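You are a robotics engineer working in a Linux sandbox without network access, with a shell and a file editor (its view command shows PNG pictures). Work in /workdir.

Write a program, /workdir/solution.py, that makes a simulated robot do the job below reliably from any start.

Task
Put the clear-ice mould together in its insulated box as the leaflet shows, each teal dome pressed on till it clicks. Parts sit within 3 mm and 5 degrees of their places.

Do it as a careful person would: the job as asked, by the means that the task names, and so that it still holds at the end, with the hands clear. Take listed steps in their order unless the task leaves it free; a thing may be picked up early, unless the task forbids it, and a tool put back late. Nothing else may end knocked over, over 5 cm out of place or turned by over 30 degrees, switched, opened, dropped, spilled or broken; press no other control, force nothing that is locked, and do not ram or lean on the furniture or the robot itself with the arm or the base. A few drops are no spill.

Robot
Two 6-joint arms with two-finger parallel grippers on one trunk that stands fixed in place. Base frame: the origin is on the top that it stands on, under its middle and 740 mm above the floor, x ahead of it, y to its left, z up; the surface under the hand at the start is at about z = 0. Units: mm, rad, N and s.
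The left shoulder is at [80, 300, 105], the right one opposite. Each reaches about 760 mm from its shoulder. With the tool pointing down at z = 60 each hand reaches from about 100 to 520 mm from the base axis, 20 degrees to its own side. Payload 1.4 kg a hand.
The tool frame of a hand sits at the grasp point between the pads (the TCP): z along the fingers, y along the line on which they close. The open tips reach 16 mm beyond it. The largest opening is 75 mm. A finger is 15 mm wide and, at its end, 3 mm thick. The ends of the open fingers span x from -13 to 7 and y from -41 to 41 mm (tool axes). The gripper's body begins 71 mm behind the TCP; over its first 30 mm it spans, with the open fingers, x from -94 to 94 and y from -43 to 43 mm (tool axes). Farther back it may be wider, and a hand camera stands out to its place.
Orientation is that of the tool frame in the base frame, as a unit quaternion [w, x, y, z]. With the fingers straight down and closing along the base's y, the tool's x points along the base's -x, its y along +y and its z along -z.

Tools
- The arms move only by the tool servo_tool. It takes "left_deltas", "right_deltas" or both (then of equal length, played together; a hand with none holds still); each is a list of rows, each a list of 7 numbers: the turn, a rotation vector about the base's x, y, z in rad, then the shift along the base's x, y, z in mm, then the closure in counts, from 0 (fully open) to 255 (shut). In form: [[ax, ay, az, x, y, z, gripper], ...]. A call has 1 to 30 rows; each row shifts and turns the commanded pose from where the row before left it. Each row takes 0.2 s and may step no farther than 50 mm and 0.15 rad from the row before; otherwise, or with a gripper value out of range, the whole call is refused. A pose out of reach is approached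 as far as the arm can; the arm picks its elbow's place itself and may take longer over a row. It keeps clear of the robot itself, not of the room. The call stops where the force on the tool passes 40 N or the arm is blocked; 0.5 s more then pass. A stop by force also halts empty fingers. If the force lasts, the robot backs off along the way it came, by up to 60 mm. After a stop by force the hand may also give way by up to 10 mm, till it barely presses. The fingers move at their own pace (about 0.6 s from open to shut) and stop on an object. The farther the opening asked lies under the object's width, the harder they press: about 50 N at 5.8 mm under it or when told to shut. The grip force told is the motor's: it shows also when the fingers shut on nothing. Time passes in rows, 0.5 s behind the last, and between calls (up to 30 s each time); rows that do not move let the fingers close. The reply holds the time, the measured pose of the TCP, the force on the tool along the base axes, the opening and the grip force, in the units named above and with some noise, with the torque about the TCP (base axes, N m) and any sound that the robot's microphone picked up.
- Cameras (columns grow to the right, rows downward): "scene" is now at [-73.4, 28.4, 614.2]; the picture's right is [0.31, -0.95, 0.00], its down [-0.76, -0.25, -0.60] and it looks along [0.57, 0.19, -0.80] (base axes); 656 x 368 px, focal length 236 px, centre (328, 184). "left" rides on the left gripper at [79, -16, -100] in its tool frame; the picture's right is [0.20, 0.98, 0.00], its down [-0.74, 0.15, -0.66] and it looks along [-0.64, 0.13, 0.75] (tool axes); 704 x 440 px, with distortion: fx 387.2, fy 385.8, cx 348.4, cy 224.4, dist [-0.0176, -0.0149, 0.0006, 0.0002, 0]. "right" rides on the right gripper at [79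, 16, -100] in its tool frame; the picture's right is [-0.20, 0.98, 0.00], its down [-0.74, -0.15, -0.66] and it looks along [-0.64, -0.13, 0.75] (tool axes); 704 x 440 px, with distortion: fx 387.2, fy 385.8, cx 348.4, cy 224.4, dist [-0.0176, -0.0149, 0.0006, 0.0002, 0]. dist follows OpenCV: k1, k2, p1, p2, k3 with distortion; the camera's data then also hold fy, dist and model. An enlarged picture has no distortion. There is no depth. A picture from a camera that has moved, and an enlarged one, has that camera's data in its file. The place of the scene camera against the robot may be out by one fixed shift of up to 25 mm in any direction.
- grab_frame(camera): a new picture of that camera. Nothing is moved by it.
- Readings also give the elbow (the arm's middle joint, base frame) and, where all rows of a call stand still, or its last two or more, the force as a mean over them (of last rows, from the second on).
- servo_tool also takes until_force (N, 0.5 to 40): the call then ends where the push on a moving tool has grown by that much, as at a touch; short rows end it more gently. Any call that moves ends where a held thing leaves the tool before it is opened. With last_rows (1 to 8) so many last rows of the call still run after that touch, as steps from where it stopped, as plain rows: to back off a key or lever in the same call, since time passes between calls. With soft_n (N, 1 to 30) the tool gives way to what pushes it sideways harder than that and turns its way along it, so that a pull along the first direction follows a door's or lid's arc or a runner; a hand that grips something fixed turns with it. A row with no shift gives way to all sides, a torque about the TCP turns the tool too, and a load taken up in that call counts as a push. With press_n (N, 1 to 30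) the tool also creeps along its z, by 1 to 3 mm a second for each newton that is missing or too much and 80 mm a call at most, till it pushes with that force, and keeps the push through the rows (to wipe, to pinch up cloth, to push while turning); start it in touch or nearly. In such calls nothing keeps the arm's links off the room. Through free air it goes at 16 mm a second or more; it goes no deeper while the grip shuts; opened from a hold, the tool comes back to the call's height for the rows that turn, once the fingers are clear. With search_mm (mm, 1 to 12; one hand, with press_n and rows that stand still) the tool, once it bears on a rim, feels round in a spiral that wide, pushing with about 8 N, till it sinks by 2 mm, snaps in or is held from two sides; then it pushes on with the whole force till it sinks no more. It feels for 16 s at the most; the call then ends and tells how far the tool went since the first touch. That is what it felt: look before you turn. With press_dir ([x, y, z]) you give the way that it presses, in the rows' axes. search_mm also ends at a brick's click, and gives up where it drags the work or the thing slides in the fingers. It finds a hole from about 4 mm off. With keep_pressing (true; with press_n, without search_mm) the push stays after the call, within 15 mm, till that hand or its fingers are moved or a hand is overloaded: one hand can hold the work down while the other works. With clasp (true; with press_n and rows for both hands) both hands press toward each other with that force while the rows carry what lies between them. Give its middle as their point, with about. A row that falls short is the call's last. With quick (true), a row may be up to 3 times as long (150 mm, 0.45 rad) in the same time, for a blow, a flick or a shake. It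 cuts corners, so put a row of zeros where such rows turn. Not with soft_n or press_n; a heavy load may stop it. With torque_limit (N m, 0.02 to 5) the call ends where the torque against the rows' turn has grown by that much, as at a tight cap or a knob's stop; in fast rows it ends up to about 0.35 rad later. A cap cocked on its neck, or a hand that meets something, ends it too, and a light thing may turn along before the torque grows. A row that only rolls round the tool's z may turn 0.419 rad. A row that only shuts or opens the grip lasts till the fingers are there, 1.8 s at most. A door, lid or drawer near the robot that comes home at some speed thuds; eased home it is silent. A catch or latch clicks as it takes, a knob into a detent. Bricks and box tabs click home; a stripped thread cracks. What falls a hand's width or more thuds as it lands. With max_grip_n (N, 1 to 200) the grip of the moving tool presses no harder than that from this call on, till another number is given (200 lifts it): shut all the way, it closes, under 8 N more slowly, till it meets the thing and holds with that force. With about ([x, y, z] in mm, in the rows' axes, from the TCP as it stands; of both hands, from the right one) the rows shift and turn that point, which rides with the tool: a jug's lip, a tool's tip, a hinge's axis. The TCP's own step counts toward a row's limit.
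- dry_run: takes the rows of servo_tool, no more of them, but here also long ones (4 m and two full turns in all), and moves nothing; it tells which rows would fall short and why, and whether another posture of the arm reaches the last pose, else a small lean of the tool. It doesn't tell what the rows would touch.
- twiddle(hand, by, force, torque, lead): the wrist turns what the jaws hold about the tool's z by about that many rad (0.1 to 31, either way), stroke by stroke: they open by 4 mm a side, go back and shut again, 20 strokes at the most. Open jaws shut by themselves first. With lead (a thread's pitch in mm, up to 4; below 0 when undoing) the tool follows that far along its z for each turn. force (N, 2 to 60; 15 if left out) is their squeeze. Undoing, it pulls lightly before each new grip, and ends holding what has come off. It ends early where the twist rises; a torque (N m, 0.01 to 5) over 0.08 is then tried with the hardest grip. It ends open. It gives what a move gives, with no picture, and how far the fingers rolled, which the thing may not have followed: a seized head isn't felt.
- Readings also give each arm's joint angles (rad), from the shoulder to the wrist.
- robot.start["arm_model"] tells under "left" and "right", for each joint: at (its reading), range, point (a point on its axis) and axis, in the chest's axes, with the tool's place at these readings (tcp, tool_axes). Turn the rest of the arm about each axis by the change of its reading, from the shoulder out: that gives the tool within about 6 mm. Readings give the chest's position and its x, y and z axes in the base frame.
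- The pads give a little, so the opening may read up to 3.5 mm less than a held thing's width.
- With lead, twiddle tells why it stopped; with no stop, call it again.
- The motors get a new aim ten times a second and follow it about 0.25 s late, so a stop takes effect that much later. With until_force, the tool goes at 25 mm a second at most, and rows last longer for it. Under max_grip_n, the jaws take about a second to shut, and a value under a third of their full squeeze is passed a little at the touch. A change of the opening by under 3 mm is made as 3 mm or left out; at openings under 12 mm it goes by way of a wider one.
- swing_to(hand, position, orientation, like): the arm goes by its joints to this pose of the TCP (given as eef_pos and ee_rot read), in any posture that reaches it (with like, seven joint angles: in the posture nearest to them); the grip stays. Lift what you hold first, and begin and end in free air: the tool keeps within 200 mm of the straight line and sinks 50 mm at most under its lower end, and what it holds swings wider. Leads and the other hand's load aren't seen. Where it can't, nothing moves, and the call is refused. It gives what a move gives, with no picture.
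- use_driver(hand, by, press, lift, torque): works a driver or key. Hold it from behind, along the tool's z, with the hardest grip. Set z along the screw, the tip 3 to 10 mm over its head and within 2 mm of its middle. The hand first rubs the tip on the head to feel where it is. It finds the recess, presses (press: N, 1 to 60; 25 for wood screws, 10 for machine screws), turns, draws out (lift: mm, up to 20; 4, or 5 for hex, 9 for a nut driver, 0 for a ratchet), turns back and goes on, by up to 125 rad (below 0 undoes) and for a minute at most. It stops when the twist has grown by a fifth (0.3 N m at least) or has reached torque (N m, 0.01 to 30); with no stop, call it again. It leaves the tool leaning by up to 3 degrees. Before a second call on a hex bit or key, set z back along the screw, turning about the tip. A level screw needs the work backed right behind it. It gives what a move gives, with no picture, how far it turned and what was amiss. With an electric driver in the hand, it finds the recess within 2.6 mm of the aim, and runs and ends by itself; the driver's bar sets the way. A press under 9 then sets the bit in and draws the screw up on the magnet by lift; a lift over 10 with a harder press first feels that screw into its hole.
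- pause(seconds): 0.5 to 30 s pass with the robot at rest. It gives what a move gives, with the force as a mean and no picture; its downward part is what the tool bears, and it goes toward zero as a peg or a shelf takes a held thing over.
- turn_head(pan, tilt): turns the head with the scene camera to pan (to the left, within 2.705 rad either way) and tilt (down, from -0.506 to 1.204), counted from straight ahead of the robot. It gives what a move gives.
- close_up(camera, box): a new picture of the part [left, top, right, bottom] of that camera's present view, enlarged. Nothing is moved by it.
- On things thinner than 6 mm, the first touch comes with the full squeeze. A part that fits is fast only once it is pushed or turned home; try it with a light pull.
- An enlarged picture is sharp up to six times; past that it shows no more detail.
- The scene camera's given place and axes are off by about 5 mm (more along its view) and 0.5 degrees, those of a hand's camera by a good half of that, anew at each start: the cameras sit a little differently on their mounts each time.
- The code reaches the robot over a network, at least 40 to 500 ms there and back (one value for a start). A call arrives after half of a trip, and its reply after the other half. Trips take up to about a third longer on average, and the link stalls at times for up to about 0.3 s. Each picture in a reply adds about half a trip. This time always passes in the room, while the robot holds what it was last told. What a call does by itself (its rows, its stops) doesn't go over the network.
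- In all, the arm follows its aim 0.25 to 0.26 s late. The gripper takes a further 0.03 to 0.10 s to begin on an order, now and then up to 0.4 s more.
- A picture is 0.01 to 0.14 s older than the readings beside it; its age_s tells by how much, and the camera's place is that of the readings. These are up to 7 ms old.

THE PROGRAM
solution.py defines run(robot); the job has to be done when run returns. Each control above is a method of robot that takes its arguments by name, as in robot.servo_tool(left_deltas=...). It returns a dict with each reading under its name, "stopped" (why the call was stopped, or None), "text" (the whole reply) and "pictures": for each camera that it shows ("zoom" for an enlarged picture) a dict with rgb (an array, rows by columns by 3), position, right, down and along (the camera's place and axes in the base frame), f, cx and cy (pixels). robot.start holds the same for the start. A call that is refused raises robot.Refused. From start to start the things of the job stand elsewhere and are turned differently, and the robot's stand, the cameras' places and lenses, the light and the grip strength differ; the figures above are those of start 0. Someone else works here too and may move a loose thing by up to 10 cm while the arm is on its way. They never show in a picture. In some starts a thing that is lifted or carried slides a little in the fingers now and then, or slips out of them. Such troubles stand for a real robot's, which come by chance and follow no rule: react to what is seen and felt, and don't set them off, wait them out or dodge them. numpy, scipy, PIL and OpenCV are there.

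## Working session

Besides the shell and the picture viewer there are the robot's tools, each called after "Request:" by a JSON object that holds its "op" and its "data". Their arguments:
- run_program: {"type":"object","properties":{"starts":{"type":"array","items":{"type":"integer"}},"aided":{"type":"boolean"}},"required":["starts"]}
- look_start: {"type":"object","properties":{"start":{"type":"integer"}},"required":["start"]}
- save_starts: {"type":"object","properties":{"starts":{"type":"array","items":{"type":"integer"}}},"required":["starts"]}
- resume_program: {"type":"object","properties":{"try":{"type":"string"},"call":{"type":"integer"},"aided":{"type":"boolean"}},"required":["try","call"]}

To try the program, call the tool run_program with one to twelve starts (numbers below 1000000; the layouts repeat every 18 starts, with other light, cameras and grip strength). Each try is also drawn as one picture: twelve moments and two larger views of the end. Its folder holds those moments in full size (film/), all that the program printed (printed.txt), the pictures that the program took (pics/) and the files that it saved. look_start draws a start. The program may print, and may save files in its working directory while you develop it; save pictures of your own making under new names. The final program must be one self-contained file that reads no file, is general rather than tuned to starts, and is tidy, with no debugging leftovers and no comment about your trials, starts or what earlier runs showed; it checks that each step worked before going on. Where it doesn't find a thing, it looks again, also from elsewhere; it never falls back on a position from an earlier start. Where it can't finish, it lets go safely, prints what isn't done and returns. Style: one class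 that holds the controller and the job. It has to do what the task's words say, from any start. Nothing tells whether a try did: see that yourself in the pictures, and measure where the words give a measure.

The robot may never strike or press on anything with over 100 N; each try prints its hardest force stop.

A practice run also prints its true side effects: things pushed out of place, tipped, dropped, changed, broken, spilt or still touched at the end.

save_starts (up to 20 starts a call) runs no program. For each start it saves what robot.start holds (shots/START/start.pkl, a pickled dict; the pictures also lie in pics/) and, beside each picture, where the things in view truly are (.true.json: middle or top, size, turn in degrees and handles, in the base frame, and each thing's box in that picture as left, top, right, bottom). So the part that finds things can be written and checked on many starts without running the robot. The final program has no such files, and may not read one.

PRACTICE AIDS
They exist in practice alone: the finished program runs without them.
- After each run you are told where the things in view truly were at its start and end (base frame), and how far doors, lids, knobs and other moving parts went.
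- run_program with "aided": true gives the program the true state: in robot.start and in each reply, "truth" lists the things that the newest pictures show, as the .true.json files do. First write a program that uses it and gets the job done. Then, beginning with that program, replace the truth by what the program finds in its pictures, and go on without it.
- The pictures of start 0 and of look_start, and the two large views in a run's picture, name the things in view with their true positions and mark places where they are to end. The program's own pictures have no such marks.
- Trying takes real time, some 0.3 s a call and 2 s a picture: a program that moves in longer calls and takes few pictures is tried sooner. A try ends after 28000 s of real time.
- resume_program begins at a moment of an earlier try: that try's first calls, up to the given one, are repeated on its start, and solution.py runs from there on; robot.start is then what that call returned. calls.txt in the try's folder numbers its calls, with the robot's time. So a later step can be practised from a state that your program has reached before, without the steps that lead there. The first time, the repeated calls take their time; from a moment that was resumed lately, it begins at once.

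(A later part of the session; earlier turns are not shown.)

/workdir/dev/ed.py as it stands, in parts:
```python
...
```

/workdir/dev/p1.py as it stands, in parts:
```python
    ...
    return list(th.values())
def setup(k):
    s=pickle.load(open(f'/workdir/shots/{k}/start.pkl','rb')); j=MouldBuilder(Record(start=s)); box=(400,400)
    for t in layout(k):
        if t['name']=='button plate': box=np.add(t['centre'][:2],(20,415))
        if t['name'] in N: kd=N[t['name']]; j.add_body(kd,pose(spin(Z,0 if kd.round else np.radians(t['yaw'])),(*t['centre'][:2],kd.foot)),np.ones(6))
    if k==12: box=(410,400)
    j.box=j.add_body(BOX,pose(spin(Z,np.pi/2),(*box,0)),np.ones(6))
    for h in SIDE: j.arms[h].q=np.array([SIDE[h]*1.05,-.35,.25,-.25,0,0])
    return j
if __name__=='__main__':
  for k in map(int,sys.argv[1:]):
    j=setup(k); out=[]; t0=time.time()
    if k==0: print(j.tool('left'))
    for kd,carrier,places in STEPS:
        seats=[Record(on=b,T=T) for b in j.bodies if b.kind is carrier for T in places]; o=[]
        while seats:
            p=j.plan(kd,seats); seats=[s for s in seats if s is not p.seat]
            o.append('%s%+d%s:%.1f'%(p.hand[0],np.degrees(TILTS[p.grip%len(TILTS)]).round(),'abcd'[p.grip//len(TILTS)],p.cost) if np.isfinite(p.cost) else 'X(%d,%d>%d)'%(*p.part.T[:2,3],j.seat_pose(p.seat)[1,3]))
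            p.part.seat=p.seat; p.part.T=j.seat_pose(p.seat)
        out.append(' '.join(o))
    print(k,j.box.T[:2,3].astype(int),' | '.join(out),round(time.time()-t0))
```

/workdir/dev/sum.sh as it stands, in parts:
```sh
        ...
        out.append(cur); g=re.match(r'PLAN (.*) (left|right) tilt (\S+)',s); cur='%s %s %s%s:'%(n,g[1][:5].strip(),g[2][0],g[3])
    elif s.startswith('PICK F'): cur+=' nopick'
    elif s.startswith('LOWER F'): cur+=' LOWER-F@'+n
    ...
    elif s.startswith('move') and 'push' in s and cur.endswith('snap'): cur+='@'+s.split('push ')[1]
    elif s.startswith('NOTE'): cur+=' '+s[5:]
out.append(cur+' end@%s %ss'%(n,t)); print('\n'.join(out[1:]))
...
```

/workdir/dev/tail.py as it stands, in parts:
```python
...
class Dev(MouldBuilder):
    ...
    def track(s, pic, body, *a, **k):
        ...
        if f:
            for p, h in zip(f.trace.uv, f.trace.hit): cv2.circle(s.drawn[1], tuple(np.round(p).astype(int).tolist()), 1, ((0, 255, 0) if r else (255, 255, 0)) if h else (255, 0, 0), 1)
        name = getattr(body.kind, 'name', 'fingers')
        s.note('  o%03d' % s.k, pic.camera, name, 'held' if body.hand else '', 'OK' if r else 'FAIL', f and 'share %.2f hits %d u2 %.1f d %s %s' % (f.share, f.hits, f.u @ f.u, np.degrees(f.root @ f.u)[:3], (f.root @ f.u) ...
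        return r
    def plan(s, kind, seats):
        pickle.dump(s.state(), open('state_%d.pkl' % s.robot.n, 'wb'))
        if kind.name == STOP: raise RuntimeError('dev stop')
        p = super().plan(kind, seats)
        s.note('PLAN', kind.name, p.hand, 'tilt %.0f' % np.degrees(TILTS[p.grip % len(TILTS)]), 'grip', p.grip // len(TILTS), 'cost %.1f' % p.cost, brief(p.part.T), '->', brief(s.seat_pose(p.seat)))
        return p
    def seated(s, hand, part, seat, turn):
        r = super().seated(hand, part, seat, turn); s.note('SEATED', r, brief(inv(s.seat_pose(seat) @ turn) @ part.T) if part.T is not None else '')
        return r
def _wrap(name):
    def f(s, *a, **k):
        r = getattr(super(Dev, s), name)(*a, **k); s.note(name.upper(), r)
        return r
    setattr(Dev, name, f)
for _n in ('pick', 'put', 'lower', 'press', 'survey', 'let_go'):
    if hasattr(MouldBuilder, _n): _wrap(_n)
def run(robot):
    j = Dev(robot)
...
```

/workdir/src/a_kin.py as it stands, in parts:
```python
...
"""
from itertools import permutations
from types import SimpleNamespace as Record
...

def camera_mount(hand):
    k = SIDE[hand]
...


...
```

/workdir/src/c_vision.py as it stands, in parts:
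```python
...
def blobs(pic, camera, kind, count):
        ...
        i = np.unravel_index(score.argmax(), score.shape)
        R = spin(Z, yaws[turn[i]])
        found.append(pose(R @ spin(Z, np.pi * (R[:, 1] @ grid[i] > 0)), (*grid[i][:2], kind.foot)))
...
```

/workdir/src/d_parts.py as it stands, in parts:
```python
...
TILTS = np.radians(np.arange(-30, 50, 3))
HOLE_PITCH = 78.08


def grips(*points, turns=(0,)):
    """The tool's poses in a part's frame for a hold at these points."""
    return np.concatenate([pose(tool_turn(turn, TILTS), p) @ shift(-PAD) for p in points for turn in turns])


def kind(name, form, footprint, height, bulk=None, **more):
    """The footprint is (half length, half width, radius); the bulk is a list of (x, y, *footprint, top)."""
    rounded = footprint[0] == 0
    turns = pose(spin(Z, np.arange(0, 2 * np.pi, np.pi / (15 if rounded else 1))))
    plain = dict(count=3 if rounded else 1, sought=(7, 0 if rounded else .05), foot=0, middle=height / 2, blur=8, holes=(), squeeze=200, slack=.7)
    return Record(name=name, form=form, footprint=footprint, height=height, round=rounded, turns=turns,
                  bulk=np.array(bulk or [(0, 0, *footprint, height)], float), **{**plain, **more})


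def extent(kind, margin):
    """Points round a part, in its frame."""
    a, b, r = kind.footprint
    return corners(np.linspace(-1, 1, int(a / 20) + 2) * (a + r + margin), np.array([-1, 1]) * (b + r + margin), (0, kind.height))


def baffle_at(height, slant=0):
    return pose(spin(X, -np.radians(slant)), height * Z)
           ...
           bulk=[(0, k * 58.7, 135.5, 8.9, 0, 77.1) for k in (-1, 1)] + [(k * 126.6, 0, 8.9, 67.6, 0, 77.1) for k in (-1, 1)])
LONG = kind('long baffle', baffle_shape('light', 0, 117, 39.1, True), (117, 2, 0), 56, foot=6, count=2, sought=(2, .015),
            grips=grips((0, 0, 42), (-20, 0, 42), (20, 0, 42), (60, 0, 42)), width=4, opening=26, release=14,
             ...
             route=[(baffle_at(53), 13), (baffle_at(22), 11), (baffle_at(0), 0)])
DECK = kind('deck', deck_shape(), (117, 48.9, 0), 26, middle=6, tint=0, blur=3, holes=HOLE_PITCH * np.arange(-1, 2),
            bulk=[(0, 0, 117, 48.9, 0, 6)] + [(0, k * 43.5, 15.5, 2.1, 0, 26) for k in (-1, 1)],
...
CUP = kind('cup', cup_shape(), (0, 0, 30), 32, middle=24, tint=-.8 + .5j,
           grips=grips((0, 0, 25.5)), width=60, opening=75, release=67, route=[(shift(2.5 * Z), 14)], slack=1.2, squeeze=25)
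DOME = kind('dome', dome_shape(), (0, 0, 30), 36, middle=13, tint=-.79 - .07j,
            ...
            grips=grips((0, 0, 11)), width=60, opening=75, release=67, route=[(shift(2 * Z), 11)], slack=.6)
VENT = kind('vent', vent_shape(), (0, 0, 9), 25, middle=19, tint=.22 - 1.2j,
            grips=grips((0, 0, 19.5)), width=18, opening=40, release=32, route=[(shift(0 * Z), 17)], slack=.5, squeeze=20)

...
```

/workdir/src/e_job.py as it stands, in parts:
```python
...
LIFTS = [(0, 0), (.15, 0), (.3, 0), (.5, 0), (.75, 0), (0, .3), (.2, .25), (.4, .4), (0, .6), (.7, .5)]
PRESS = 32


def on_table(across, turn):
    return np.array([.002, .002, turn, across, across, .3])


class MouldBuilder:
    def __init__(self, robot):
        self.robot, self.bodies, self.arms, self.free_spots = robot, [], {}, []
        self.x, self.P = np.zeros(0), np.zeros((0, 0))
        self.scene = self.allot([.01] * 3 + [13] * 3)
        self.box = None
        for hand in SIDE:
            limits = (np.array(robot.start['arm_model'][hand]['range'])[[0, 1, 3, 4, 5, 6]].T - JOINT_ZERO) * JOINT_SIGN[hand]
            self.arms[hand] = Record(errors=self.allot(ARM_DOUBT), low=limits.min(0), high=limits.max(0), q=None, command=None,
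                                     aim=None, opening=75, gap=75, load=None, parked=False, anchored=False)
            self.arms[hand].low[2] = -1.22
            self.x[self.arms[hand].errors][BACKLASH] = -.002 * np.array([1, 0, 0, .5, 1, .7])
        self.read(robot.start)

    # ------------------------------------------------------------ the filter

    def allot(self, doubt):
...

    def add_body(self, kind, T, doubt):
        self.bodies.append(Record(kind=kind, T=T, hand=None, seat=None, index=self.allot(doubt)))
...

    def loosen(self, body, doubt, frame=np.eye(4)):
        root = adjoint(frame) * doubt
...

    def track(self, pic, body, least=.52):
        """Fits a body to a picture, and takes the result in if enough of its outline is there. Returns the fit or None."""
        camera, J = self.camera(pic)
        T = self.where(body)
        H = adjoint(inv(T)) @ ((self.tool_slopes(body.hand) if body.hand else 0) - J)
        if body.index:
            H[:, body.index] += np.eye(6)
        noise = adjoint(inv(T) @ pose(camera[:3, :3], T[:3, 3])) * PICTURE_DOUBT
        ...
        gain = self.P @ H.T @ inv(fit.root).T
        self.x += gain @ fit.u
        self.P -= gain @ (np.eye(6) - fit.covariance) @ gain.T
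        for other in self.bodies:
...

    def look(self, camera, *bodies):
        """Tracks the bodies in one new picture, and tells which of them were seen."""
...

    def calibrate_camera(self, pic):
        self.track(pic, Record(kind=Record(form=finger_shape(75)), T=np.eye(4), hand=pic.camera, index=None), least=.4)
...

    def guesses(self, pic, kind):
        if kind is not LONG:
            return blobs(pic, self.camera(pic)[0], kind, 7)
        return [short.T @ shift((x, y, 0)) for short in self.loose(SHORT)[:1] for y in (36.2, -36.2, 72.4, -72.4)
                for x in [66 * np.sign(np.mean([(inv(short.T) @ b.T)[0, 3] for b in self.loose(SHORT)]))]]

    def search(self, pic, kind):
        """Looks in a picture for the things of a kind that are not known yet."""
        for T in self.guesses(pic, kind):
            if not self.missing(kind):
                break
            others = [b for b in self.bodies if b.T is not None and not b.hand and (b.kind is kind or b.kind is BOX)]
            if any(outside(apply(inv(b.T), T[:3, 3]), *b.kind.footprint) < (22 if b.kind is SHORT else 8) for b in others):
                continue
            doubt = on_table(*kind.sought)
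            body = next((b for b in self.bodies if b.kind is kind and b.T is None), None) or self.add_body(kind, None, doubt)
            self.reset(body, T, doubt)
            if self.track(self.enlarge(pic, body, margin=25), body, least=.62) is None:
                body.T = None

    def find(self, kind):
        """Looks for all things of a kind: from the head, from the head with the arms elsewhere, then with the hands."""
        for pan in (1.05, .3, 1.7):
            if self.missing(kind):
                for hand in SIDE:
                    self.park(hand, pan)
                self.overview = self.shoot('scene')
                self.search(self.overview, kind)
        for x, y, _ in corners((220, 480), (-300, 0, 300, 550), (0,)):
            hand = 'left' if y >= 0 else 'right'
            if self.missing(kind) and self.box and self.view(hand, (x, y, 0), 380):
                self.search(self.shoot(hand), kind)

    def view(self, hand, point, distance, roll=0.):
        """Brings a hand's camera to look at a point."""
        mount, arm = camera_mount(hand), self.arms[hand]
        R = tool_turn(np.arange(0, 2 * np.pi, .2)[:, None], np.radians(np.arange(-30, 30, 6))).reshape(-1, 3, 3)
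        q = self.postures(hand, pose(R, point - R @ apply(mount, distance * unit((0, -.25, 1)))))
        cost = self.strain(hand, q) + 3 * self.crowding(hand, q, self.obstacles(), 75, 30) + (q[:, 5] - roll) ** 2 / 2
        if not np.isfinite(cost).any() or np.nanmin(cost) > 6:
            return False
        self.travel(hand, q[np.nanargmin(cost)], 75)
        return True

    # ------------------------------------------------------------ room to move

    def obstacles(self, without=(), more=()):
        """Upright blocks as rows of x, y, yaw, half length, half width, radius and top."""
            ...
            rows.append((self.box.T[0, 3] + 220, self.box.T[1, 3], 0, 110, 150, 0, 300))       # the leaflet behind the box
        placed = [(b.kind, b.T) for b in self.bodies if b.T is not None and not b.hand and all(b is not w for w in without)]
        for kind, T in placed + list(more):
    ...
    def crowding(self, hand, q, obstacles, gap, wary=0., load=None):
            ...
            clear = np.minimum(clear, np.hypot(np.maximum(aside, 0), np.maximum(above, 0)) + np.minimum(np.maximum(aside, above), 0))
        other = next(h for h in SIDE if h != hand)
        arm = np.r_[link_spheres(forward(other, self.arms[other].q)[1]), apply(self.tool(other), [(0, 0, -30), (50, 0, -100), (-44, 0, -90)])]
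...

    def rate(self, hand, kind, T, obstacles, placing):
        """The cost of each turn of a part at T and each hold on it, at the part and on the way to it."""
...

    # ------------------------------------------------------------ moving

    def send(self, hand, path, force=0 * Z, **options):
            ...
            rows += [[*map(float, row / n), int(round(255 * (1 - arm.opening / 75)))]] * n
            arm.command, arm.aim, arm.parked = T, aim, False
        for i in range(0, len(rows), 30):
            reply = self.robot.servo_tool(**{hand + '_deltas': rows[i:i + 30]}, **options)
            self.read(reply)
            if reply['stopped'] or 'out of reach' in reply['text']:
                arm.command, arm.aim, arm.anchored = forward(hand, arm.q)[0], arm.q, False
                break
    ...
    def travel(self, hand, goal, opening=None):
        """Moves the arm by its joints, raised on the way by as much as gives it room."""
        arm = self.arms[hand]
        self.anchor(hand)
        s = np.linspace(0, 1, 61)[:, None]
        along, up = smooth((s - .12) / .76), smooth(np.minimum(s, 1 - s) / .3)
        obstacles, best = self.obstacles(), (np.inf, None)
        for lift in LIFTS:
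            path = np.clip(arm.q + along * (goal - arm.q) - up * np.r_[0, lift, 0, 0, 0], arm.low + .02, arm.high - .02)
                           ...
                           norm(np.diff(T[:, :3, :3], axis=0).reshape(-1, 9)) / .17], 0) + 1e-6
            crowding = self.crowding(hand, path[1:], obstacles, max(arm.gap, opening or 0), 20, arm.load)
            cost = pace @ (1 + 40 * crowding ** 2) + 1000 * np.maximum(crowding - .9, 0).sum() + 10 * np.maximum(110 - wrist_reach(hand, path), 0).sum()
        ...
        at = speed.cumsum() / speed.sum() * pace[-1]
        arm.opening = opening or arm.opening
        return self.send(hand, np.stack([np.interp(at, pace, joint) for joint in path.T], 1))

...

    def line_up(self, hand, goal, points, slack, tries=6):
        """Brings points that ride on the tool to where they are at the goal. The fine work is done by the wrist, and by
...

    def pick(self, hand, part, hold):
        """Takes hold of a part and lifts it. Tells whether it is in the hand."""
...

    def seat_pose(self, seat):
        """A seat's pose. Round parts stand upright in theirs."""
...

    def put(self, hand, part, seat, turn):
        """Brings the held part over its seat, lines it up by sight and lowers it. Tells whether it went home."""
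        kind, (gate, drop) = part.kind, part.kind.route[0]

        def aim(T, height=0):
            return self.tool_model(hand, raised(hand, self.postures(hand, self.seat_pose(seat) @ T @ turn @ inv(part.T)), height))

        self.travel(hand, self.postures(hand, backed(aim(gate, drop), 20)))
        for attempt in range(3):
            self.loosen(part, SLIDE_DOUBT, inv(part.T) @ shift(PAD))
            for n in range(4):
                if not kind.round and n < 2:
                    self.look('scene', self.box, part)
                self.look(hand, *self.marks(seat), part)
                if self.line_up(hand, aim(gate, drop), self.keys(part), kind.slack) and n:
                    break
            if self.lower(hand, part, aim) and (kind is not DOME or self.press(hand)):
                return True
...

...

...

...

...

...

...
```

View /workdir/pics/m.png

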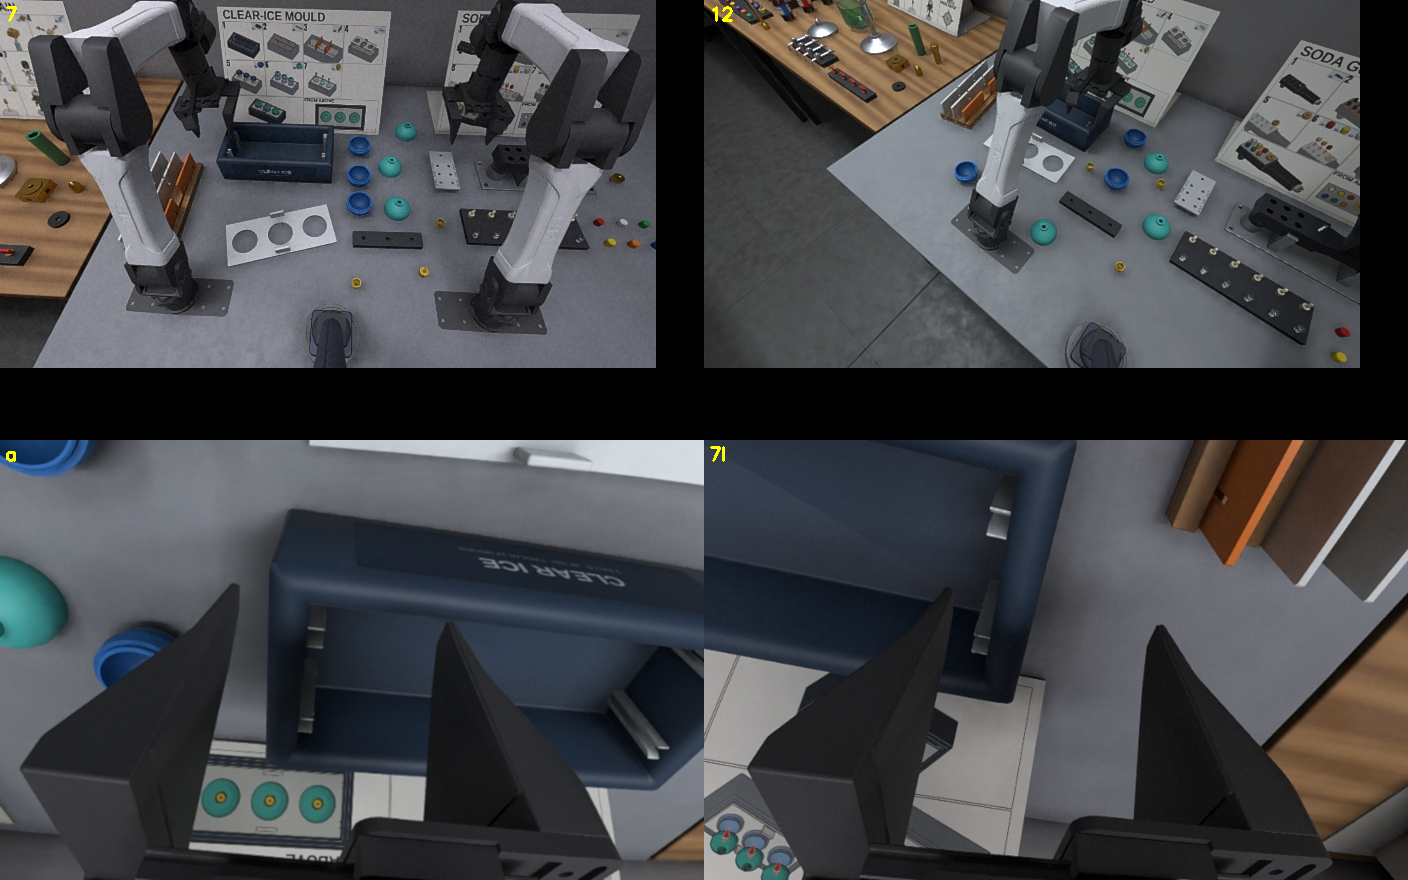

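```bash
cd /workdir/dev; cp -r ../src ../src_v1; python3 - <<'E'
from ed import *
# ---- parts
cut(D,"TILTS = ","def extent","""HOLE_PITCH = 78.08


def grips(*points, turns=(0,), tilts=(-30, 50)):
    \"\"\"The tool's poses in a part's frame for a hold at these points.\"\"\"
    return np.concatenate([pose(tool_turn(turn, np.radians(np.arange(*tilts, 3))), p) @ shift(-PAD) for p in points for turn in turns])


def lying(middle, height, angle):
    \"\"\"A round part tipped over by an angle toward eight sides, with its middle at this height.\"\"\"
    return list(pose(spin(Z, np.arange(8) * np.pi / 4) @ spin(Y, np.radians(angle)), height * Z) @ shift(-middle * Z))


def kind(name, form, footprint, height, bulk=None, **more):
    \"\"\"The footprint is (half length, half width, radius); the bulk is a list of (x, y, *footprint, top).\"\"\"
    rounded = footprint[0] == 0
    turns = pose(spin(Z, np.arange(0, 2 * np.pi, np.pi / (15 if rounded else 1))))
    plain = dict(count=3 if rounded else 1, sought=(7, .25 if rounded else .05), least=.7, foot=0, middle=height / 2, blur=8, holes=(),
                 fallen=[], squeeze=200, slack=.7)
    return Record(name=name, form=form, footprint=footprint, height=height, round=rounded, turns=turns,
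                  bulk=np.array(bulk or [(0, 0, *footprint, height)], float), **{**plain, **more})


""")
sub(D,"count=2, sought=(2, .015),","count=2, sought=(2, .015), least=.8,")
sub(D,"""            grips=grips((0, 0, 19.5)), width=18,""","""fallen=lying(19, 9, 90),
            grips=grips((0, 0, 19), tilts=(-60, 64)), width=18,""")
sub(D,"tint=.22 - 1.2j,\nfallen","tint=.22 - 1.2j, fallen")
sub(D,"slack=1.2, squeeze=25","slack=.9, squeeze=25")
# ---- job
sub(J,"""PRESS = 32
""","""PARKS = np.array([(1.05, -.35, .25, -.25, 0, 0), (.1, .3, -.3, -.2, 0, 0), (1.8, .3, -.3, -.2, 0, 0)])
PRESS = 32                  # the hardest push on a dome
DETOUR = 4                  # the cost of putting a part down on the way
MOVES = 36                  # the most that are tried in all
""")
cut(J,"def on_table","class Mould","""def level(T):
    \"\"\"The frame at a pose's origin that has the base's axes, as seen from that pose.\"\"\"
    return pose(T[:3, :3].T)


def on_table(body, across, turn):
    return np.array([.002, .002, turn * (not body.kind.round or lean(body.T) > .3), across, across, .3])


""")
sub(J,"""        self.robot, self.bodies, self.arms, self.free_spots = robot, [], {}, []
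""","""        self.robot, self.bodies, self.arms, self.cleared, self.setbacks, self.clicks = robot, [], {}, [], [], 0
""")
sub(J,"self.box = None\n","self.box = self.holder = self.overview = None\n")
sub(J,"load=None, parked=False, anchored=False","load=None, parked=None, anchored=False")
cut(J,"    def add_body","    def loosen","""    def add_body(self, kind):
        self.bodies.append(Record(kind=kind, T=None, hand=None, seat=None, index=self.allot(np.ones(6))))
        return self.bodies[-1]

""")
sub(J,"""    def track(self, pic, body, least=.52):
        \"\"\"Fits a body to a picture, and takes the result in if enough of its outline is there. Returns the fit or None.\"\"\"
""","""    def track(self, pic, body, least=.52, trial=False):
        \"\"\"Fits a body to a picture. Returns the fit if enough of the outline is there, and takes it in unless it is a trial.\"\"\"
""")
sub(J,"""        self.x += gain @ fit.u
""","""        if trial:
            fit.T = T @ twist(gain[body.index] @ fit.u)
            return fit
        self.x += gain @ fit.u
""")
cut(J,"    def look(self","    def calibrate","""    def look(self, camera, *bodies, least=.52):
        \"\"\"Tracks the bodies in one new picture, and tells whether the last of them was seen.\"\"\"
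        pic = self.enlarge(self.overview, *bodies) if camera == 'scene' else self.shoot(camera)
        return [self.track(pic, body, least) for body in bodies][-1] is not None

""")
cut(J,"    def guesses","    def view(","""    def guesses(self, pic, kind):
        if kind is not LONG:
            return blobs(pic, self.camera(pic)[0], kind, 7)
        shorts = [b.T for b in self.loose(SHORT)]
        if len(shorts) < 2:
            return []
        way = shorts[1][:3, 3] - shorts[0][:3, 3]
        self.holder = pose(spin(Z, np.arctan2(way[1], way[0])), shorts[0][:3, 3] + way / 2)
        away = np.sign(self.holder[:3, 1] @ (self.holder[:3, 3] - self.box.T[:3, 3]))
        return [self.holder @ shift(row * away * 36.2 * Y) for row in (1, 2, -1, -2)]

    def suppose(self, body, T):
        body.T = T
        self.reset(body, T, on_table(body, *body.kind.sought), level(T) @ shift(body.kind.middle * (T[:3, 2] - Z)))

    def search(self, pic, kind):
        \"\"\"Looks in a picture for the things of a kind that are not known yet, standing or fallen over.\"\"\"
        eye = self.camera(pic)[0][:3, 3]
        for T in self.guesses(pic, kind):
            others = [b for b in self.bodies if b.T is not None and not b.hand and (b.kind is kind or b.kind is BOX)]
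            known = any(outside(apply(inv(b.T), T[:3, 3]), *b.kind.footprint) < (22 if b.kind is SHORT else 8) for b in others)
            if known or not self.missing(kind):
                continue
            body = next((b for b in self.bodies if b.kind is kind and b.T is None), None) or self.add_body(kind)
            self.suppose(body, T)
            near, fits = self.enlarge(pic, body, margin=25), []
            for rest in [np.eye(4)] + kind.fallen:
                lower = kind.middle - apply(rest, kind.middle * Z)[2]
                self.suppose(body, shift((T[:3, 3] - eye) * (1, 1, 0) * lower / eye[2]) @ T @ rest)
                fits += filter(None, [self.track(near, body, .45, trial=True)])
                if fits and fits[0].share > .9:
                    break
            if fits:
                self.suppose(body, max(fits, key=lambda fit: fit.hits * fit.share ** 2).T)
            fit = fits and self.track(near, body, kind.least, trial=True)
            if fit and fit.hits > .5 * len(trace(near, kind.form, inv(self.camera(near)[0]) @ body.T, []).uv) * kind.least:
                self.track(near, body)
            else:
                body.T = None

    def find(self, *kinds):
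        \"\"\"Looks for all things of these kinds: from the head, from the head with the arms elsewhere, then with the hands.\"\"\"
        for posture in range(len(PARKS)):
            if any(map(self.missing, kinds)):
                self.park(*SIDE, posture=posture)
                self.overview = self.shoot('scene')
                for kind in filter(self.missing, kinds):
                    self.search(self.overview, kind)
        for x, y in ((420, 300), (260, 0), (260, 500), (420, 620), (540, 0), (420, -300), (200, -200)):
            hand = 'left' if y > 0 else 'right'
            if any(map(self.missing, kinds)) and self.view(hand, (x, y, 0), 380):
                pic = self.shoot(hand)
                for kind in filter(self.missing, kinds):
                    self.search(pic, kind)

""")
sub(J,"""        q = self.postures(hand, pose(R, point""","""        self.park(other_hand(hand))
        q = self.postures(hand, pose(R, point""")
sub(J,"mount, arm = camera_mount(hand), self.arms[hand]","mount = camera_mount(hand)")
sub(J,"""        if not np.isfinite(cost).any() or np.nanmin(cost) > 6:
            return False
        self.travel(hand, q[np.nanargmin(cost)], 75)
        return True
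""","""        return cost.min() < 6 and self.travel(hand, q[cost.argmin()], 75)
""")
sub(J,"other = next(h for h in SIDE if h != hand)","other = other_hand(hand)")
sub(A,"def camera_mount","""def other_hand(hand):
    return 'left' if hand == 'right' else 'right'


def camera_mount""")
sub(J,"def obstacles(self, without=(), more=()):","def obstacles(self, without=None, more=()):")
sub(J,"and all(b is not w for w in without)]","and b is not without]")
cut(J,"    def rate(","    # ------------------------------------------------------------ moving","""    def rate(self, hand, kind, T, obstacles, route=None):
        \"\"\"The cost of each turn of a part at T and each hold on it: to take it there, or to bring it there by a route.\"\"\"
        holds = (kind.turns[:, None] @ kind.grips).reshape(-1, 4, 4)
        tools, tight = T @ holds, route or self.in_box(T)
        if route:
            ready = shift(route[0][1] * Z) @ T @ route[0][0] @ holds
            stops = [T @ route[-1][0] @ holds if kind is CUP else tools, ready, backed(ready, 20)]
        else:
            stops = [tools] + [backed(tools, back, kind.foot) for back in (35, 70)]
        tilt = np.arccos(np.clip(-tools[:, 2, 2], -1, 1))
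        cost = np.where((tilt < 1.15) & (np.abs(tools[:, 2, 1]) < .12), 0, np.inf)
        for stop in stops:
            i = np.flatnonzero(np.isfinite(cost))
            q = self.postures(hand, stop[i])
            strain = self.strain(hand, q)
            if route is DOME.route and stop is tools:
                strain = np.maximum(strain, self.strain(hand, q + yielding(hand, q, -12 * Z))) + np.maximum(PRESS - hardest_press(hand, q), 0) / 4
            fine = np.isfinite(strain)
            crowding = self.crowding(hand, q[fine], obstacles, kind.release if tight else kind.opening)
            strain[fine] += np.where(crowding < 1, 3 * crowding, np.inf)
            cost[i] = np.maximum(cost[i], strain)
        for failed in (tool for h, tool in self.setbacks if h == hand):
            cost += (norm((tools - failed)[:, :3, 3]) < 30) * (1.5 + 2 * (norm((tools - failed)[:, :3, :3].reshape(-1, 9)) < .4))
        cost += tilt ** 2 / 2 + 2 * np.maximum(tilt - .55, 0)
        return cost.reshape(len(kind.turns), -1) + (apply(kind.grips, [PAD])[:, 0, 0] / 90) ** 2

    def in_box(self, T):
        return outside(apply(inv(self.box.T), T[:3, 3]), *BOX.footprint) < 0

""")
sub(J,"arm.command, arm.aim, arm.parked = T, aim, False","arm.command, arm.aim, arm.parked = T, aim, None")
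sub(J,"""            self.read(reply)
            if reply['stopped']""","""            self.read(reply)
            self.clicks += 'snap' in reply['text'] or 'click' in reply['text']
            if reply['stopped']""")
sub(J,"""        \"\"\"Moves the arm by its joints, raised on the way by as much as gives it room.\"\"\"
        arm = self.arms[hand]
        self.anchor(hand)
        s = np""","""        \"\"\"Moves the arm by its joints, and tells whether it got there.\"\"\"
        arm = self.arms[hand]
        for lifts in (LIFTS, LIFTS[3:]):
            self.anchor(hand)
            path = self.path(hand, goal, lifts, max(arm.gap, opening or 0))
            arm.opening = opening or arm.opening
            self.send(hand, path)
            if np.abs(arm.q - goal).max() < .08:
                self.anchor(hand)
                return True
        return False

    def path(self, hand, goal, lifts, gap):
        \"\"\"The postures on the way to a goal, raised by as much as gives the arm room.\"\"\"
        arm = self.arms[hand]
        s = np""")
sub(J,"for lift in LIFTS:","for lift in lifts:")
sub(J,"obstacles, max(arm.gap, opening or 0), 20, arm.load)","obstacles, gap, 20, arm.load)")
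cut(J,"        arm.opening = opening or arm.opening\n        return self.send(hand, np.stack","    def line_up","""        return np.stack([np.interp(at, pace, joint) for joint in path.T], 1)

    def park(self, *hands, posture=0):
        for hand in hands:
            if self.arms[hand].parked != posture and self.travel(hand, PARKS[posture] * (SIDE[hand], 1, 1, 1, 1, 1)):
                self.arms[hand].parked = posture

    def anchor(self, hand):
        \"\"\"Makes the robot's command known, by giving it outright.\"\"\"
        arm = self.arms[hand]
        if not arm.anchored:
            aim = raised(hand, arm.q, 15)
            T = forward(hand, aim)[0]
            with suppress(self.robot.Refused):
                self.read(self.robot.swing_to(hand=hand, position=T[:3, 3].tolist(),
                                              orientation=np.roll(Rotation.from_matrix(T[:3, :3]).as_quat(), 1).tolist()))
                arm.command, arm.aim, arm.anchored = T, aim, True

""")
sub(A,"from itertools","from contextlib import suppress\nfrom itertools")
sub(J,"""        self.read(robot.start)
""","""        self.read(robot.start)
        for hand, arm in self.arms.items():
            arm.command, arm.aim = forward(hand, arm.q)[0], arm.q
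""")
cut(J,"    def pick(","    def seat_pose","""    def take_hold(self, hand, part, hold):
        \"\"\"Goes to a part by sight and closes the fingers on it. Tells whether they hold it.\"\"\"
        kind, arm = part.kind, self.arms[hand]
        opening = kind.release if self.in_box(part.T) else kind.opening
        self.park(other_hand(hand))
        if not self.travel(hand, self.postures(hand, backed(part.T @ hold, 70, kind.foot)), opening):
            return False
        for back, least in ((28, .5), (0, .4)):
            self.loosen(part, on_table(part, 3, .06 if kind.round else .015), level(part.T))
            if not self.look(hand, part, least=least):
                self.glide(hand, backed(part.T @ hold, 70, kind.foot))
                return False
            if back == 0:
                self.line_up(hand, backed(part.T @ hold, 28, kind.foot), [PAD], 2.5)
            self.glide(hand, backed(part.T @ hold, back, kind.foot), 8)
        self.line_up(hand, part.T @ hold, [PAD] if kind.round else [PAD - 30 * X, PAD + 30 * X], .8, 4)
        miss = inv(self.tool(hand) @ shift(PAD)) @ part.T @ hold @ shift(PAD)
        if norm(miss[:3, 3]) < 7:
            self.grip(hand, 0, max_grip_n=kind.squeeze)
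        if not kind.width - 3.8 < arm.gap < kind.width + 2:
            self.grip(hand, opening)
            self.glide(hand, backed(self.tool(hand), 70, kind.foot))
            return False
        if kind.holes or kind.round and not self.in_box(part.T):
            self.cleared += [apply(part.T, (x, 0, 0)) * (1, 1, 0) for x in kind.holes or [0]]
        T = shift(PAD) @ pose(spin(Y, rotvec(miss)[1]), miss[:3, 3] * (1, 0, 1)) @ shift(-PAD) @ inv(hold)
        part.hand, arm.load = hand, part
        self.reset(part, T, GRIP_DOUBT, inv(T) @ shift(PAD))
        return True

    def lift(self, hand):
        start = self.tool(hand)
        self.glide(hand, backed(start, 18, True), 6)
        self.glide(hand, backed(start, 70, self.arms[hand].load.kind.foot))

""")
sub(D,"holes=HOLE_PITCH * np.arange(-1, 2)","holes=(-HOLE_PITCH, 0, HOLE_PITCH)")
sub(C,"R = spin(Z, yaws[turn[i]])","R = spin(Z, yaws[turn[i]])")
cut(J,"    def put(self","    def keys","""    def put(self, hand, part, seat, turn):
        \"\"\"Brings the held part over its seat, lines it up by sight and lowers it. Tells whether it went home.\"\"\"
        kind, (gate, drop) = part.kind, seat.route[0]

        def aim(T, height=0):
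            return self.tool_model(hand, raised(hand, self.postures(hand, self.seat_pose(seat) @ T @ turn @ inv(part.T)), height))

        if not self.travel(hand, self.postures(hand, backed(aim(gate, drop), 20))):
            return False
        for _ in range(3):
            self.loosen(part, SLIDE_DOUBT, inv(part.T) @ shift(PAD))
            for n in range(5):
                if not kind.round and n < 2:
                    self.look('scene', self.box, part)
                seen = self.look(hand, *self.marks(seat), part)
                if not seen:
                    self.loosen(part, 2 * SLIDE_DOUBT, inv(part.T) @ shift(PAD))
                elif self.line_up(hand, aim(gate, drop), self.keys(part), kind.slack) and n:
                    break
            if not seen:
                return False
            if self.lower(hand, part, seat.route, aim):
                return True
            self.glide(hand, aim(gate, drop + 8), 8)
            self.anchor(hand)
        return False

""")
sub(J,"def lower(self, hand, part, aim):","def lower(self, hand, part, route, aim):")
sub(J,"enumerate(part.kind.route)","enumerate(route)")
cut(J,"    def press(","    def let_go","""    def press(self, hand, clicks):
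        \"\"\"Presses a dome on, harder step by step, till one more click has been heard.\"\"\"
        arm = self.arms[hand]
        start = arm.q
        for force in np.linspace(6, min(PRESS, hardest_press(hand, start)), 8):
            if self.send(hand, [raised(hand, start, -8)], -force * Z)['stopped'] or self.clicks > clicks:
                break
        self.send(hand, [arm.q], -4 * Z)
        return self.clicks > clicks

""")
cut(J,"    def seated(",None,"""    def seated(self, part, seat, hand=None):
        \"\"\"Tells by sight whether a part sits in its seat. One that is not to be seen there has to be looked for.\"\"\"
        part.seat, marks = seat, self.marks(seat)
        seen = [self.look(camera, *marks, part) for camera in (hand, 'scene') if camera]
        if not any(seen):
            self.park(*SIDE)
            seen = [self.look('scene', *marks, part)]
        for side in SIDE:
            if not any(seen) and self.view(side, part.T[:3, 3], 230):
                seen = [self.look(side, *marks, part)]
        off, (a, b, _) = inv(self.seat_pose(seat)) @ part.T, part.kind.footprint
        points = corners((-a, a), (-b, b), [part.kind.height / 2])
        if not any(seen):
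            part.T = None
        if not any(seen) or norm(np.abs(apply(off, points)) - np.abs(points)).max() > 3 or lean(off) > np.radians(5):
            part.seat = None
        return part.seat is not None

    # ------------------------------------------------------------ planning

    def ratings(self, kind, T, obstacles, route=None):
        return np.array([self.rate(hand, kind, T, obstacles, route) for hand in SIDE])

    def transfer(self, part, seat, take, put):
        \"\"\"The best hand and hold to bring a part to a seat, from the ratings of both places.\"\"\"
        both, turns = take.min(1) + put.min(1), part.kind.turns
        h, g = np.unravel_index(both.argmin(), both.shape)
        first, second = turns[take[h, :, g].argmin()], turns[put[h, :, g].argmin()]
        return Record(part=part, seat=seat, hand=list(SIDE)[h], cost=both[h, g], hold=first @ part.kind.grips[g], turn=second @ inv(first))

    def resting_place(self, kind, T):
        return Record(on=self.box, T=inv(self.box.T) @ T, route=[(level(T) @ shift(2 * kind.foot * Z) @ inv(level(T)), 12), (np.eye(4), 0)], final=False)

    def detour(self, part, take, put):
        \"\"\"The best move to a place from which a part can go on to its seat: along its groove, or where the table is cleared.\"\"\"
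        kind, obstacles, places, moves = part.kind, self.obstacles(part), [], []
        if kind is SHORT and not self.in_box(part.T):
            places = [part.T @ shift((inv(part.T) @ self.holder)[0, 3] * share * X) for share in (.4, 1, 2)[:1 if self.loose(SHORT)[1:] else 3]]
        if kind.round:
            spots = [p for p in self.cleared if all(norm(b.T[:2, 3] - p[:2]) > 70 for b in self.bodies if b.T is not None and b is not part)]
            places = [shift(p) @ rest for p in spots for rest in (kind.fallen if kind is VENT else [np.eye(4)])]
        for T in places:
            seat, again = self.resting_place(kind, T), self.ratings(kind, T, obstacles)
            move = self.transfer(part, seat, take, again)
            move.cost += self.transfer(part, seat, again, put).cost + DETOUR
            moves.append(move)
        return moves

    def plan(self, kind, seats):
        \"\"\"Chooses the next move: the hardest seat first, and with it the part that leaves the best for the rest.\"\"\"
        parts = self.loose(kind)
        stray = next((p for p in parts if self.in_box(p.T)), None)
        if stray:
            parts, seats = [stray], [min(seats, key=lambda s: norm((self.seat_pose(s) - stray.T)[:3, 3]))]
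        poses = [self.seat_pose(s) for s in seats]
        take = [self.ratings(kind, p.T, self.obstacles(p)) for p in parts]
        put = [self.ratings(kind, T, self.obstacles(stray), kind.route) for T in poses]
        last = [self.ratings(kind, T, self.obstacles(stray, [(kind, o) for o in poses if o is not T]), kind.route).min() for T in poses]
        first = int(np.argmax(np.minimum(last, 50) + [1e-3 * b.min() for b in put]))
        moves = {(i, j): self.transfer(p, s, take[i], put[j]) for i, p in enumerate(parts) for j, s in enumerate(seats)}
        shares = [(order[first], first, sum(min(moves[i, j].cost, 12) * (1 + .2 * (j == first)) for j, i in enumerate(order) if i < len(parts)))
                  for order in permutations(range(max(len(parts), len(seats))), len(seats)) if order[first] < len(parts)]
        ranked = [s[:2] for s in sorted(shares, key=lambda s: s[2])] + sorted(moves, key=lambda pair: moves[pair].cost)
        for i, j in dict.fromkeys(ranked):
            detours = self.detour(parts[i], take[i], put[j]) if moves[i, j].cost > DETOUR + 3 else []
            best = min([moves[i, j]] + detours, key=lambda move: move.cost)
            if np.isfinite(best.cost):
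                return best
        raise RuntimeError(f'no hand can bring a {kind.name} to its place')

    # ------------------------------------------------------------ the job

    def carry(self, move):
        \"\"\"Makes one move. A part that does not go in is put back, and a hold that failed is rated worse from then on.\"\"\"
        hand, part, seat, kind = move.hand, move.part, move.seat, move.part.kind
        origin = part.T
        if not self.take_hold(hand, part, move.hold):
            self.setbacks.append((hand, origin @ move.hold))
            for body in [part] + (self.loose(SHORT) + self.loose(LONG)) * (kind is LONG):
                body.T = None
            return
        origin, clicks = self.where(part), self.clicks
        if kind.foot and not seat.final:
            self.glide(hand, shift((self.seat_pose(seat) - origin)[:3, 3] + 2 * Z) @ self.tool(hand), 6)
            return self.let_go(hand)
        self.lift(hand)
        home = self.put(hand, part, seat, move.turn)
        if not home:
            self.put(hand, part, self.resting_place(kind, origin), np.eye(4))
        elif kind is DOME and seat.final:
            home = self.press(hand, clicks)
        self.let_go(hand)
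        if not home or seat.final and not self.seated(part, seat, hand):
            self.setbacks.append((hand, self.seat_pose(seat) @ move.turn @ move.hold))

    def empty_seats(self):
        \"\"\"The steps that are still to be done, in their order, each with its empty seats.\"\"\"
        steps = []
        for kind, carrier, places in STEPS:
            seats = [Record(on=b, T=T, route=kind.route, final=True) for b in self.bodies if b.kind is carrier and (b.seat or b is self.box)
                     for T in places if not any(p.seat and p.seat.on is b and np.allclose(p.seat.T, T) for p in self.bodies)]
            steps += [(kind, seats)] * bool(seats)
        return steps

    def survey(self):
        \"\"\"Finds the box, calibrates both arms on it, and finds the parts.\"\"\"
        for hand in SIDE:
            self.calibrate_camera(picture(hand, self.robot.start['pictures'][hand]))
        self.find(BOX)
        if self.missing(BOX):
            raise RuntimeError('the box was not found')
        self.box = self.loose(BOX)[0]
        for hand in ('right', 'left'):
            for roll in (-.7, .7):
                if self.view(hand, apply(self.box.T, (0, 0, 60)), 330, roll):
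                    pic = self.shoot(hand)
                    self.calibrate_camera(pic)
                    self.track(pic, self.box)
        self.find(SHORT, LONG, DECK, CUP, DOME, VENT)

    def inspect(self):
        \"\"\"With the hands clear, checks what shows of the finished mould.\"\"\"
        self.park(*SIDE)
        for part in [b for kind in (DOME, VENT) for b in self.bodies if b.kind is kind and b.seat]:
            self.loosen(part, np.r_[.02, .02, 0, 1.5, 1.5, 1.5])
            self.seated(part, part.seat)

    def assemble(self):
        for _ in range(MOVES):
            if not self.empty_seats():
                self.inspect()
            if not self.empty_seats():
                return
            kind, seats = self.empty_seats()[0]
            self.find(*[SHORT] * (kind is LONG), kind)
            if not self.loose(kind):
                raise RuntimeError(f'a {kind.name} was not found')
            move = self.plan(kind, seats)
            try:
                self.carry(move)
            except InterruptedError:
                move.part.T = move.part.hand = self.arms[move.hand].load = None
                self.glide(move.hand, backed(self.tool(move.hand), 60, True))
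        raise RuntimeError('too many moves have failed')

    def run(self):
        try:
            self.survey()
            self.assemble()
        except (RuntimeError, self.robot.Refused) as error:
            print(f'Stopped: {error}.')
        for kind, _, _ in STEPS:
            left = kind.count - sum(b.kind is kind and b.seat is not None for b in self.bodies)
            if left:
                print(f'Not in place: {left} x {kind.name}')
        self.park(*SIDE)


def run(robot):
    MouldBuilder(robot).run()
""")
# ---- dev tail
cut(T,"    def plan(s","def _wrap","""    def plan(s, kind, seats):
        pickle.dump(s.state(), open('state_%d.pkl' % s.robot.n, 'wb'))
        if kind.name == STOP: raise RuntimeError('dev stop')
        p = super().plan(kind, seats)
        s.note('PLAN', kind.name, p.hand, 'tilt %.0f' % np.degrees(np.arccos(-(p.part.T @ p.hold)[2, 2])), 'grip', apply(p.hold, PAD), 'cost %.1f' % p.cost, brief(p.part.T), '->', brief(s.seat_pose(p.seat)))
        if not p.seat.final: s.note('NOTE detour')
        if lean(p.part.T) > .3: s.note('NOTE fallen')
        return p
    def seated(s, part, seat, hand=None):
        r = super().seated(part, seat, hand); o = part.T is not None and inv(s.seat_pose(seat)) @ part.T
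        s.note('SEATED' if hand else 'INSPECT', r, '(%.1f %.1f %.1f|%.1f)' % (*o[:3, 3], np.degrees(lean(o))) if part.T is not None else 'unseen')
        return r
    def carry(s, m):
        try: return super().carry(m)
        except InterruptedError as e:
            s.note('NOTE SLIP', s.robot.n, brief(s.where(m.part))); raise
""")
sub(T,"('pick', 'put',","('take_hold', 'put',")
sub(T,"'held' if body.hand else ''","'held' if body.hand else 'trial' if k.get('trial') else ''")
sub(T,"        if body.index:\n            pickle.dump","        if body.index and not os.path.exists('s%03d_%d.pkl' % (s.k, body.index.start)):\n            pickle.dump")
sub(T,"        if f:\n            for p, h","        if f and not (k.get('trial') and r and len(a) and a[0] < .5):\n            for p, h")
sub('/workdir/dev/sum.sh',"'PICK F'","'TAKE_HOLD F'")
sub('/workdir/dev/sum.sh',"    elif s.startswith('NOTE')","    elif s.startswith('INSPECT F'): cur+=' '+s\n    elif s.startswith('NOTE')")
# ---- offline planner
P='/workdir/dev/p1.py'
cut(P,"def setup",None,"""def setup(k):
    s=pickle.load(open(f'/workdir/shots/{k}/start.pkl','rb')); j=MouldBuilder(Record(start=s)); box=(400,400)
    for t in layout(k):
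        if t['name']=='button plate': box=np.add(t['centre'][:2],(20,415))
        if t['name'] in N: kd=N[t['name']]; j.add_body(kd).T=pose(spin(Z,0 if kd.round else np.radians(t['yaw'])),(*t['centre'][:2],kd.foot))
    if k==12: box=(460,400)
    j.box=j.add_body(BOX); j.box.T=pose(spin(Z,np.pi/2),(*box,0)); j.guesses(None,LONG)
    for h in SIDE: j.arms[h].q=np.array([SIDE[h]*1.05,-.35,.25,-.25,0,0])
    return j
def play(j):
    out=''; lastk=None
    for n in range(25):
        if not j.empty_seats(): break
        kd,seats=j.empty_seats()[0]; out+=' |'*(kd is not lastk); lastk=kd
        try: p=j.plan(kd,seats)
        except RuntimeError: return out+' X'+str([b.T[:2,3].astype(int) for b in j.loose(kd)])
        out+=' %s%.0f%s:%.1f'%(p.hand[0],np.degrees(np.arccos(-(p.part.T@p.hold)[2,2])),'' if p.seat.final else 'DET',p.cost)
        if kd.holes or kd.round: j.cleared+=[apply(p.part.T,(x,0,0))*(1,1,0) for x in kd.holes or [0]]
        p.part.seat=p.seat if p.seat.final else None; p.part.T=j.seat_pose(p.seat)
    return out
if __name__=='__main__':
  for k in map(int,sys.argv[1:]):
    j=setup(k); t0=time.time(); print(k,j.box.T[:2,3].astype(int),play(j),round(time.time()-t0))
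""")
E
(python3 p1.py 0 3 7 > /tmp/a.txt 2>&1 &  python3 p1.py 9 12 15 > /tmp/b.txt 2>&1; wait); cat /tmp/a.txt /tmp/b.txt
```

```text
0 [460  50]  | l33:1.6 l21:0.9 | l33:0.6 l30:0.4 | l21:0.9 | r21:1.9 l24:2.1 l15:1.5 | r27:2.3 r30:4.1 l42:3.8 | r30:0.5 l30:0.6 l36:1.4 13
3 [460 150]  | l30:1.8 l15:0.9 | l27:0.3 l24:0.3 | l15:0.9 | r33:2.7 l18:1.6 l27:2.0 | l21:1.8 l15:1.6 l36:2.7 | r39:1.4 l24:0.5 l21:0.6 14
7 [410 150]  | l18:1.1 l9:1.0 | l21:0.4 l3DET:6.8 l21:0.3 | l0:0.9 | r27:2.1 l12:1.4 l15:1.7 | r24:2.8 l18:1.6 l27:1.9 | r33:1.0 l30:0.7 l33:1.2 17
9 [410 150]  | l18:1.0 l12:0.9 | l24:0.3 l21:0.3 | l6:0.7 | r24:2.0 l12:1.5 l27:2.0 | r24:2.8 l30:2.1 l9:1.7 | l24:0.4 l30:1.5 l42:2.3 15
12 [460 400]  | l30:2.3 l24:1.2 | l27:0.3 l30:0.4 | l9:1.0 | l18:1.8 l12:1.4 l9:1.5 | l18:1.6 l12:1.5 l21:2.4 | l24:0.5 l24:0.5 l21:0.4 14
15 [460 100]  | l30:1.6 l18:0.9 | l27:0.7 l24:0.6 | l15:0.8 | r27:2.1 r33:2.7 l21:2.1 | r24:3.0 r39:5.9 l39:3.1 | r33:0.8 l27:0.5 l24:0.4 14
```

```bash
cd /workdir/dev; cat > p3.py <<'E'
from p1 import *
rng=np.random.default_rng(int(sys.argv[1]))
for k in map(int,sys.argv[2:]):
    j=setup(k)
    for kd,_,_ in STEPS[:-1]:
        for p,s in zip(j.loose(kd),j.empty_seats()[0][1]):
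            if kd.holes or kd.round: j.cleared+=[apply(p.T,(x,0,0))*(1,1,0) for x in kd.holes or [0]]
            p.T=j.seat_pose(s); p.seat=s
    V=j.loose(VENT); T0=[v.T for v in V]; out=[]
    for n in range(3):
        for v,T in zip(V,T0): v.T=T; v.seat=None
        v=V[n]; v.T=shift(np.r_[rng.uniform(-50,50,2),0])@v.T@pose(spin(Z,rng.uniform(0,7)))@VENT.fallen[0]
        t0=time.time(); c=list(j.cleared); o=play(j); j.cleared=c; out.append(o+' (%.0fs)'%(time.time()-t0))
    print(k,''.join(out))
E
(python3 p3.py 1 0 1 3 7 > /tmp/a.txt 2>&1 &  python3 p3.py 2 9 12 15 17 > /tmp/b.txt 2>&1; wait); cat /tmp/a.txt /tmp/b.txt; grep -n "vent" ../runs/011_start0/log.txt | tail -22 | cut -c1-140
```

```text
0  | r30:0.5 l36:1.4 l36:4.3 (4s) | r30:0.5 l30:0.6 X[array([ 248, -256])] (9s) | r42:4.4 l30:0.6 l36:1.4 (4s)
1  | r33:0.8 l33:1.3 X[array([157,  64])] (8s) | r33:0.8 l27:0.5 r30:3.5 (4s) | l33:1.3 l27:0.5 r39:4.4 (4s)
3  | r39:1.4 l24:0.6 r27:4.1 (4s) | r39:1.4 l24:0.5 l30:3.5 (4s) | r39:5.3 l24:0.5 l21:0.6 (5s)
7  | r33:1.0 l30:0.7 r30:4.2 (4s) | r33:1.0 l33:1.2 r30:3.6 (4s) | l30:0.7 l33:1.2 l30:3.5 (4s)
9  | l24:0.4 l42:2.3 r30:4.0 (4s) | l24:0.4 l30:1.5 X[array([  94, -196])] (10s) | r36:1.5 l42:2.3 r30:3.5 (4s)
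12  | l24:0.5 l24:0.4 l33:3.7 (3s) | l24:0.5 l24:0.4 l36:4.3 (4s) | l24:0.5 l24:0.4 r30DET:11.6 l33:3.5 (10s)
15  | l30:0.6 l27:0.5 r33:3.7 (4s) | r33:0.8 l27:0.5 r30:3.5 (4s) | r33:0.8 l27:0.5 X[array([179,  34])] (10s)
17  | l27:0.6 l24:0.5 X[array([340, 183])] (10s) | r36:5.0 l27:0.5 l27:0.6 (5s) | l27:0.5 l24:0.5 X[array([173, -74])] (9s)
919:[639 844]   o226 right vent  FAIL share 0.25 hits 24 u2 0.0 d [-0.  0.  0.] [ 1.4 -0.  -0.1] 
920:[640 844]   o227 right vent  FAIL share 0.19 hits 19 u2 4.0 d [-0.1 -0.2  0. ] [12.  -2.6  2.7] 
922:[643 851]   o228 left vent  FAIL None 
923:[644 851]   o229 left vent  FAIL None 
924:[645 851]   o230 left vent  FAIL None 
925:[646 851]   o231 left vent  FAIL share 0.39 hits 16 u2 0.6 d [ 0.  -0.1 -0. ] [ 4.6  1.  -0.7] 
926:[647 851]   o232 left vent  FAIL share 0.25 hits 24 u2 1.4 d [ 0.1  0.1 -0. ] [-7.3  2.2 -1.2] 
927:[648 851]   o233 left vent  FAIL None 
928:[649 851]   o234 left vent  FAIL share 0.21 hits 20 u2 0.9 d [ 0.   0.1 -0. ] [-4.7 -4.2 -0.9] 
930:[652 855]   o235 left vent  FAIL None 
931:[653 855]   o236 left vent  FAIL share 0.20 hits 19 u2 2.1 d [ 0.  -0.1  0.1] [10.3 -0.4 -0.5] 
932:[654 855]   o237 left vent  FAIL share 0.19 hits 18 u2 3.8 d [ 0.1 -0.   0. ] [ 4.5 12.6 -0.7] 
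933:[655 855]   o238 left vent  FAIL None 
934:[656 855]   o239 left vent  FAIL share 0.18 hits 18 u2 2.5 d [-0.1 -0.2  0. ] [ 6.2 -7.6 -2.1] 
935:[657 855]   o240 left vent  FAIL share 0.19 hits 16 u2 0.8 d [ 0.1  0.1 -0. ] [-3.3  4.4  1.2] 
936:[658 855]   o241 left vent  FAIL share 0.25 hits 25 u2 5.3 d [-0.1 -0.3  0. ] [12.8 -6.1 -3. ] 
938:[661 860]   o242 left vent  FAIL share 0.14 hits 13 u2 1.3 d [ 0.  0. -0.] [-3.4  7.5 -0.2] 
939:[662 860]   o243 left vent  FAIL share 0.21 hits 20 u2 0.6 d [ 0. -0.  0.] [ 5.3  1.5 -0.3] 
940:[663 860]   o244 left vent  FAIL share 0.11 hits 10 u2 0.4 d [ 0. -0. -0.] [-2.6  3.2 -0.3] 
941:[664 860]   o245 left vent  FAIL share 0.19 hits 18 u2 6.6 d [ 0.2 -0.   0. ] [ 1.  17.9 -1.2] 
942:[665 860]   o246 left vent  FAIL share 0.19 hits 17 u2 1.6 d [ 0. -0.  0.] [ 6.8  6.  -0.4] 
943:[666 860]   o247 left vent  FAIL share 0.19 hits 17 u2 3.4 d [ 0.1 -0.   0. ] [ 7.4 10.9 -0.5] 
```

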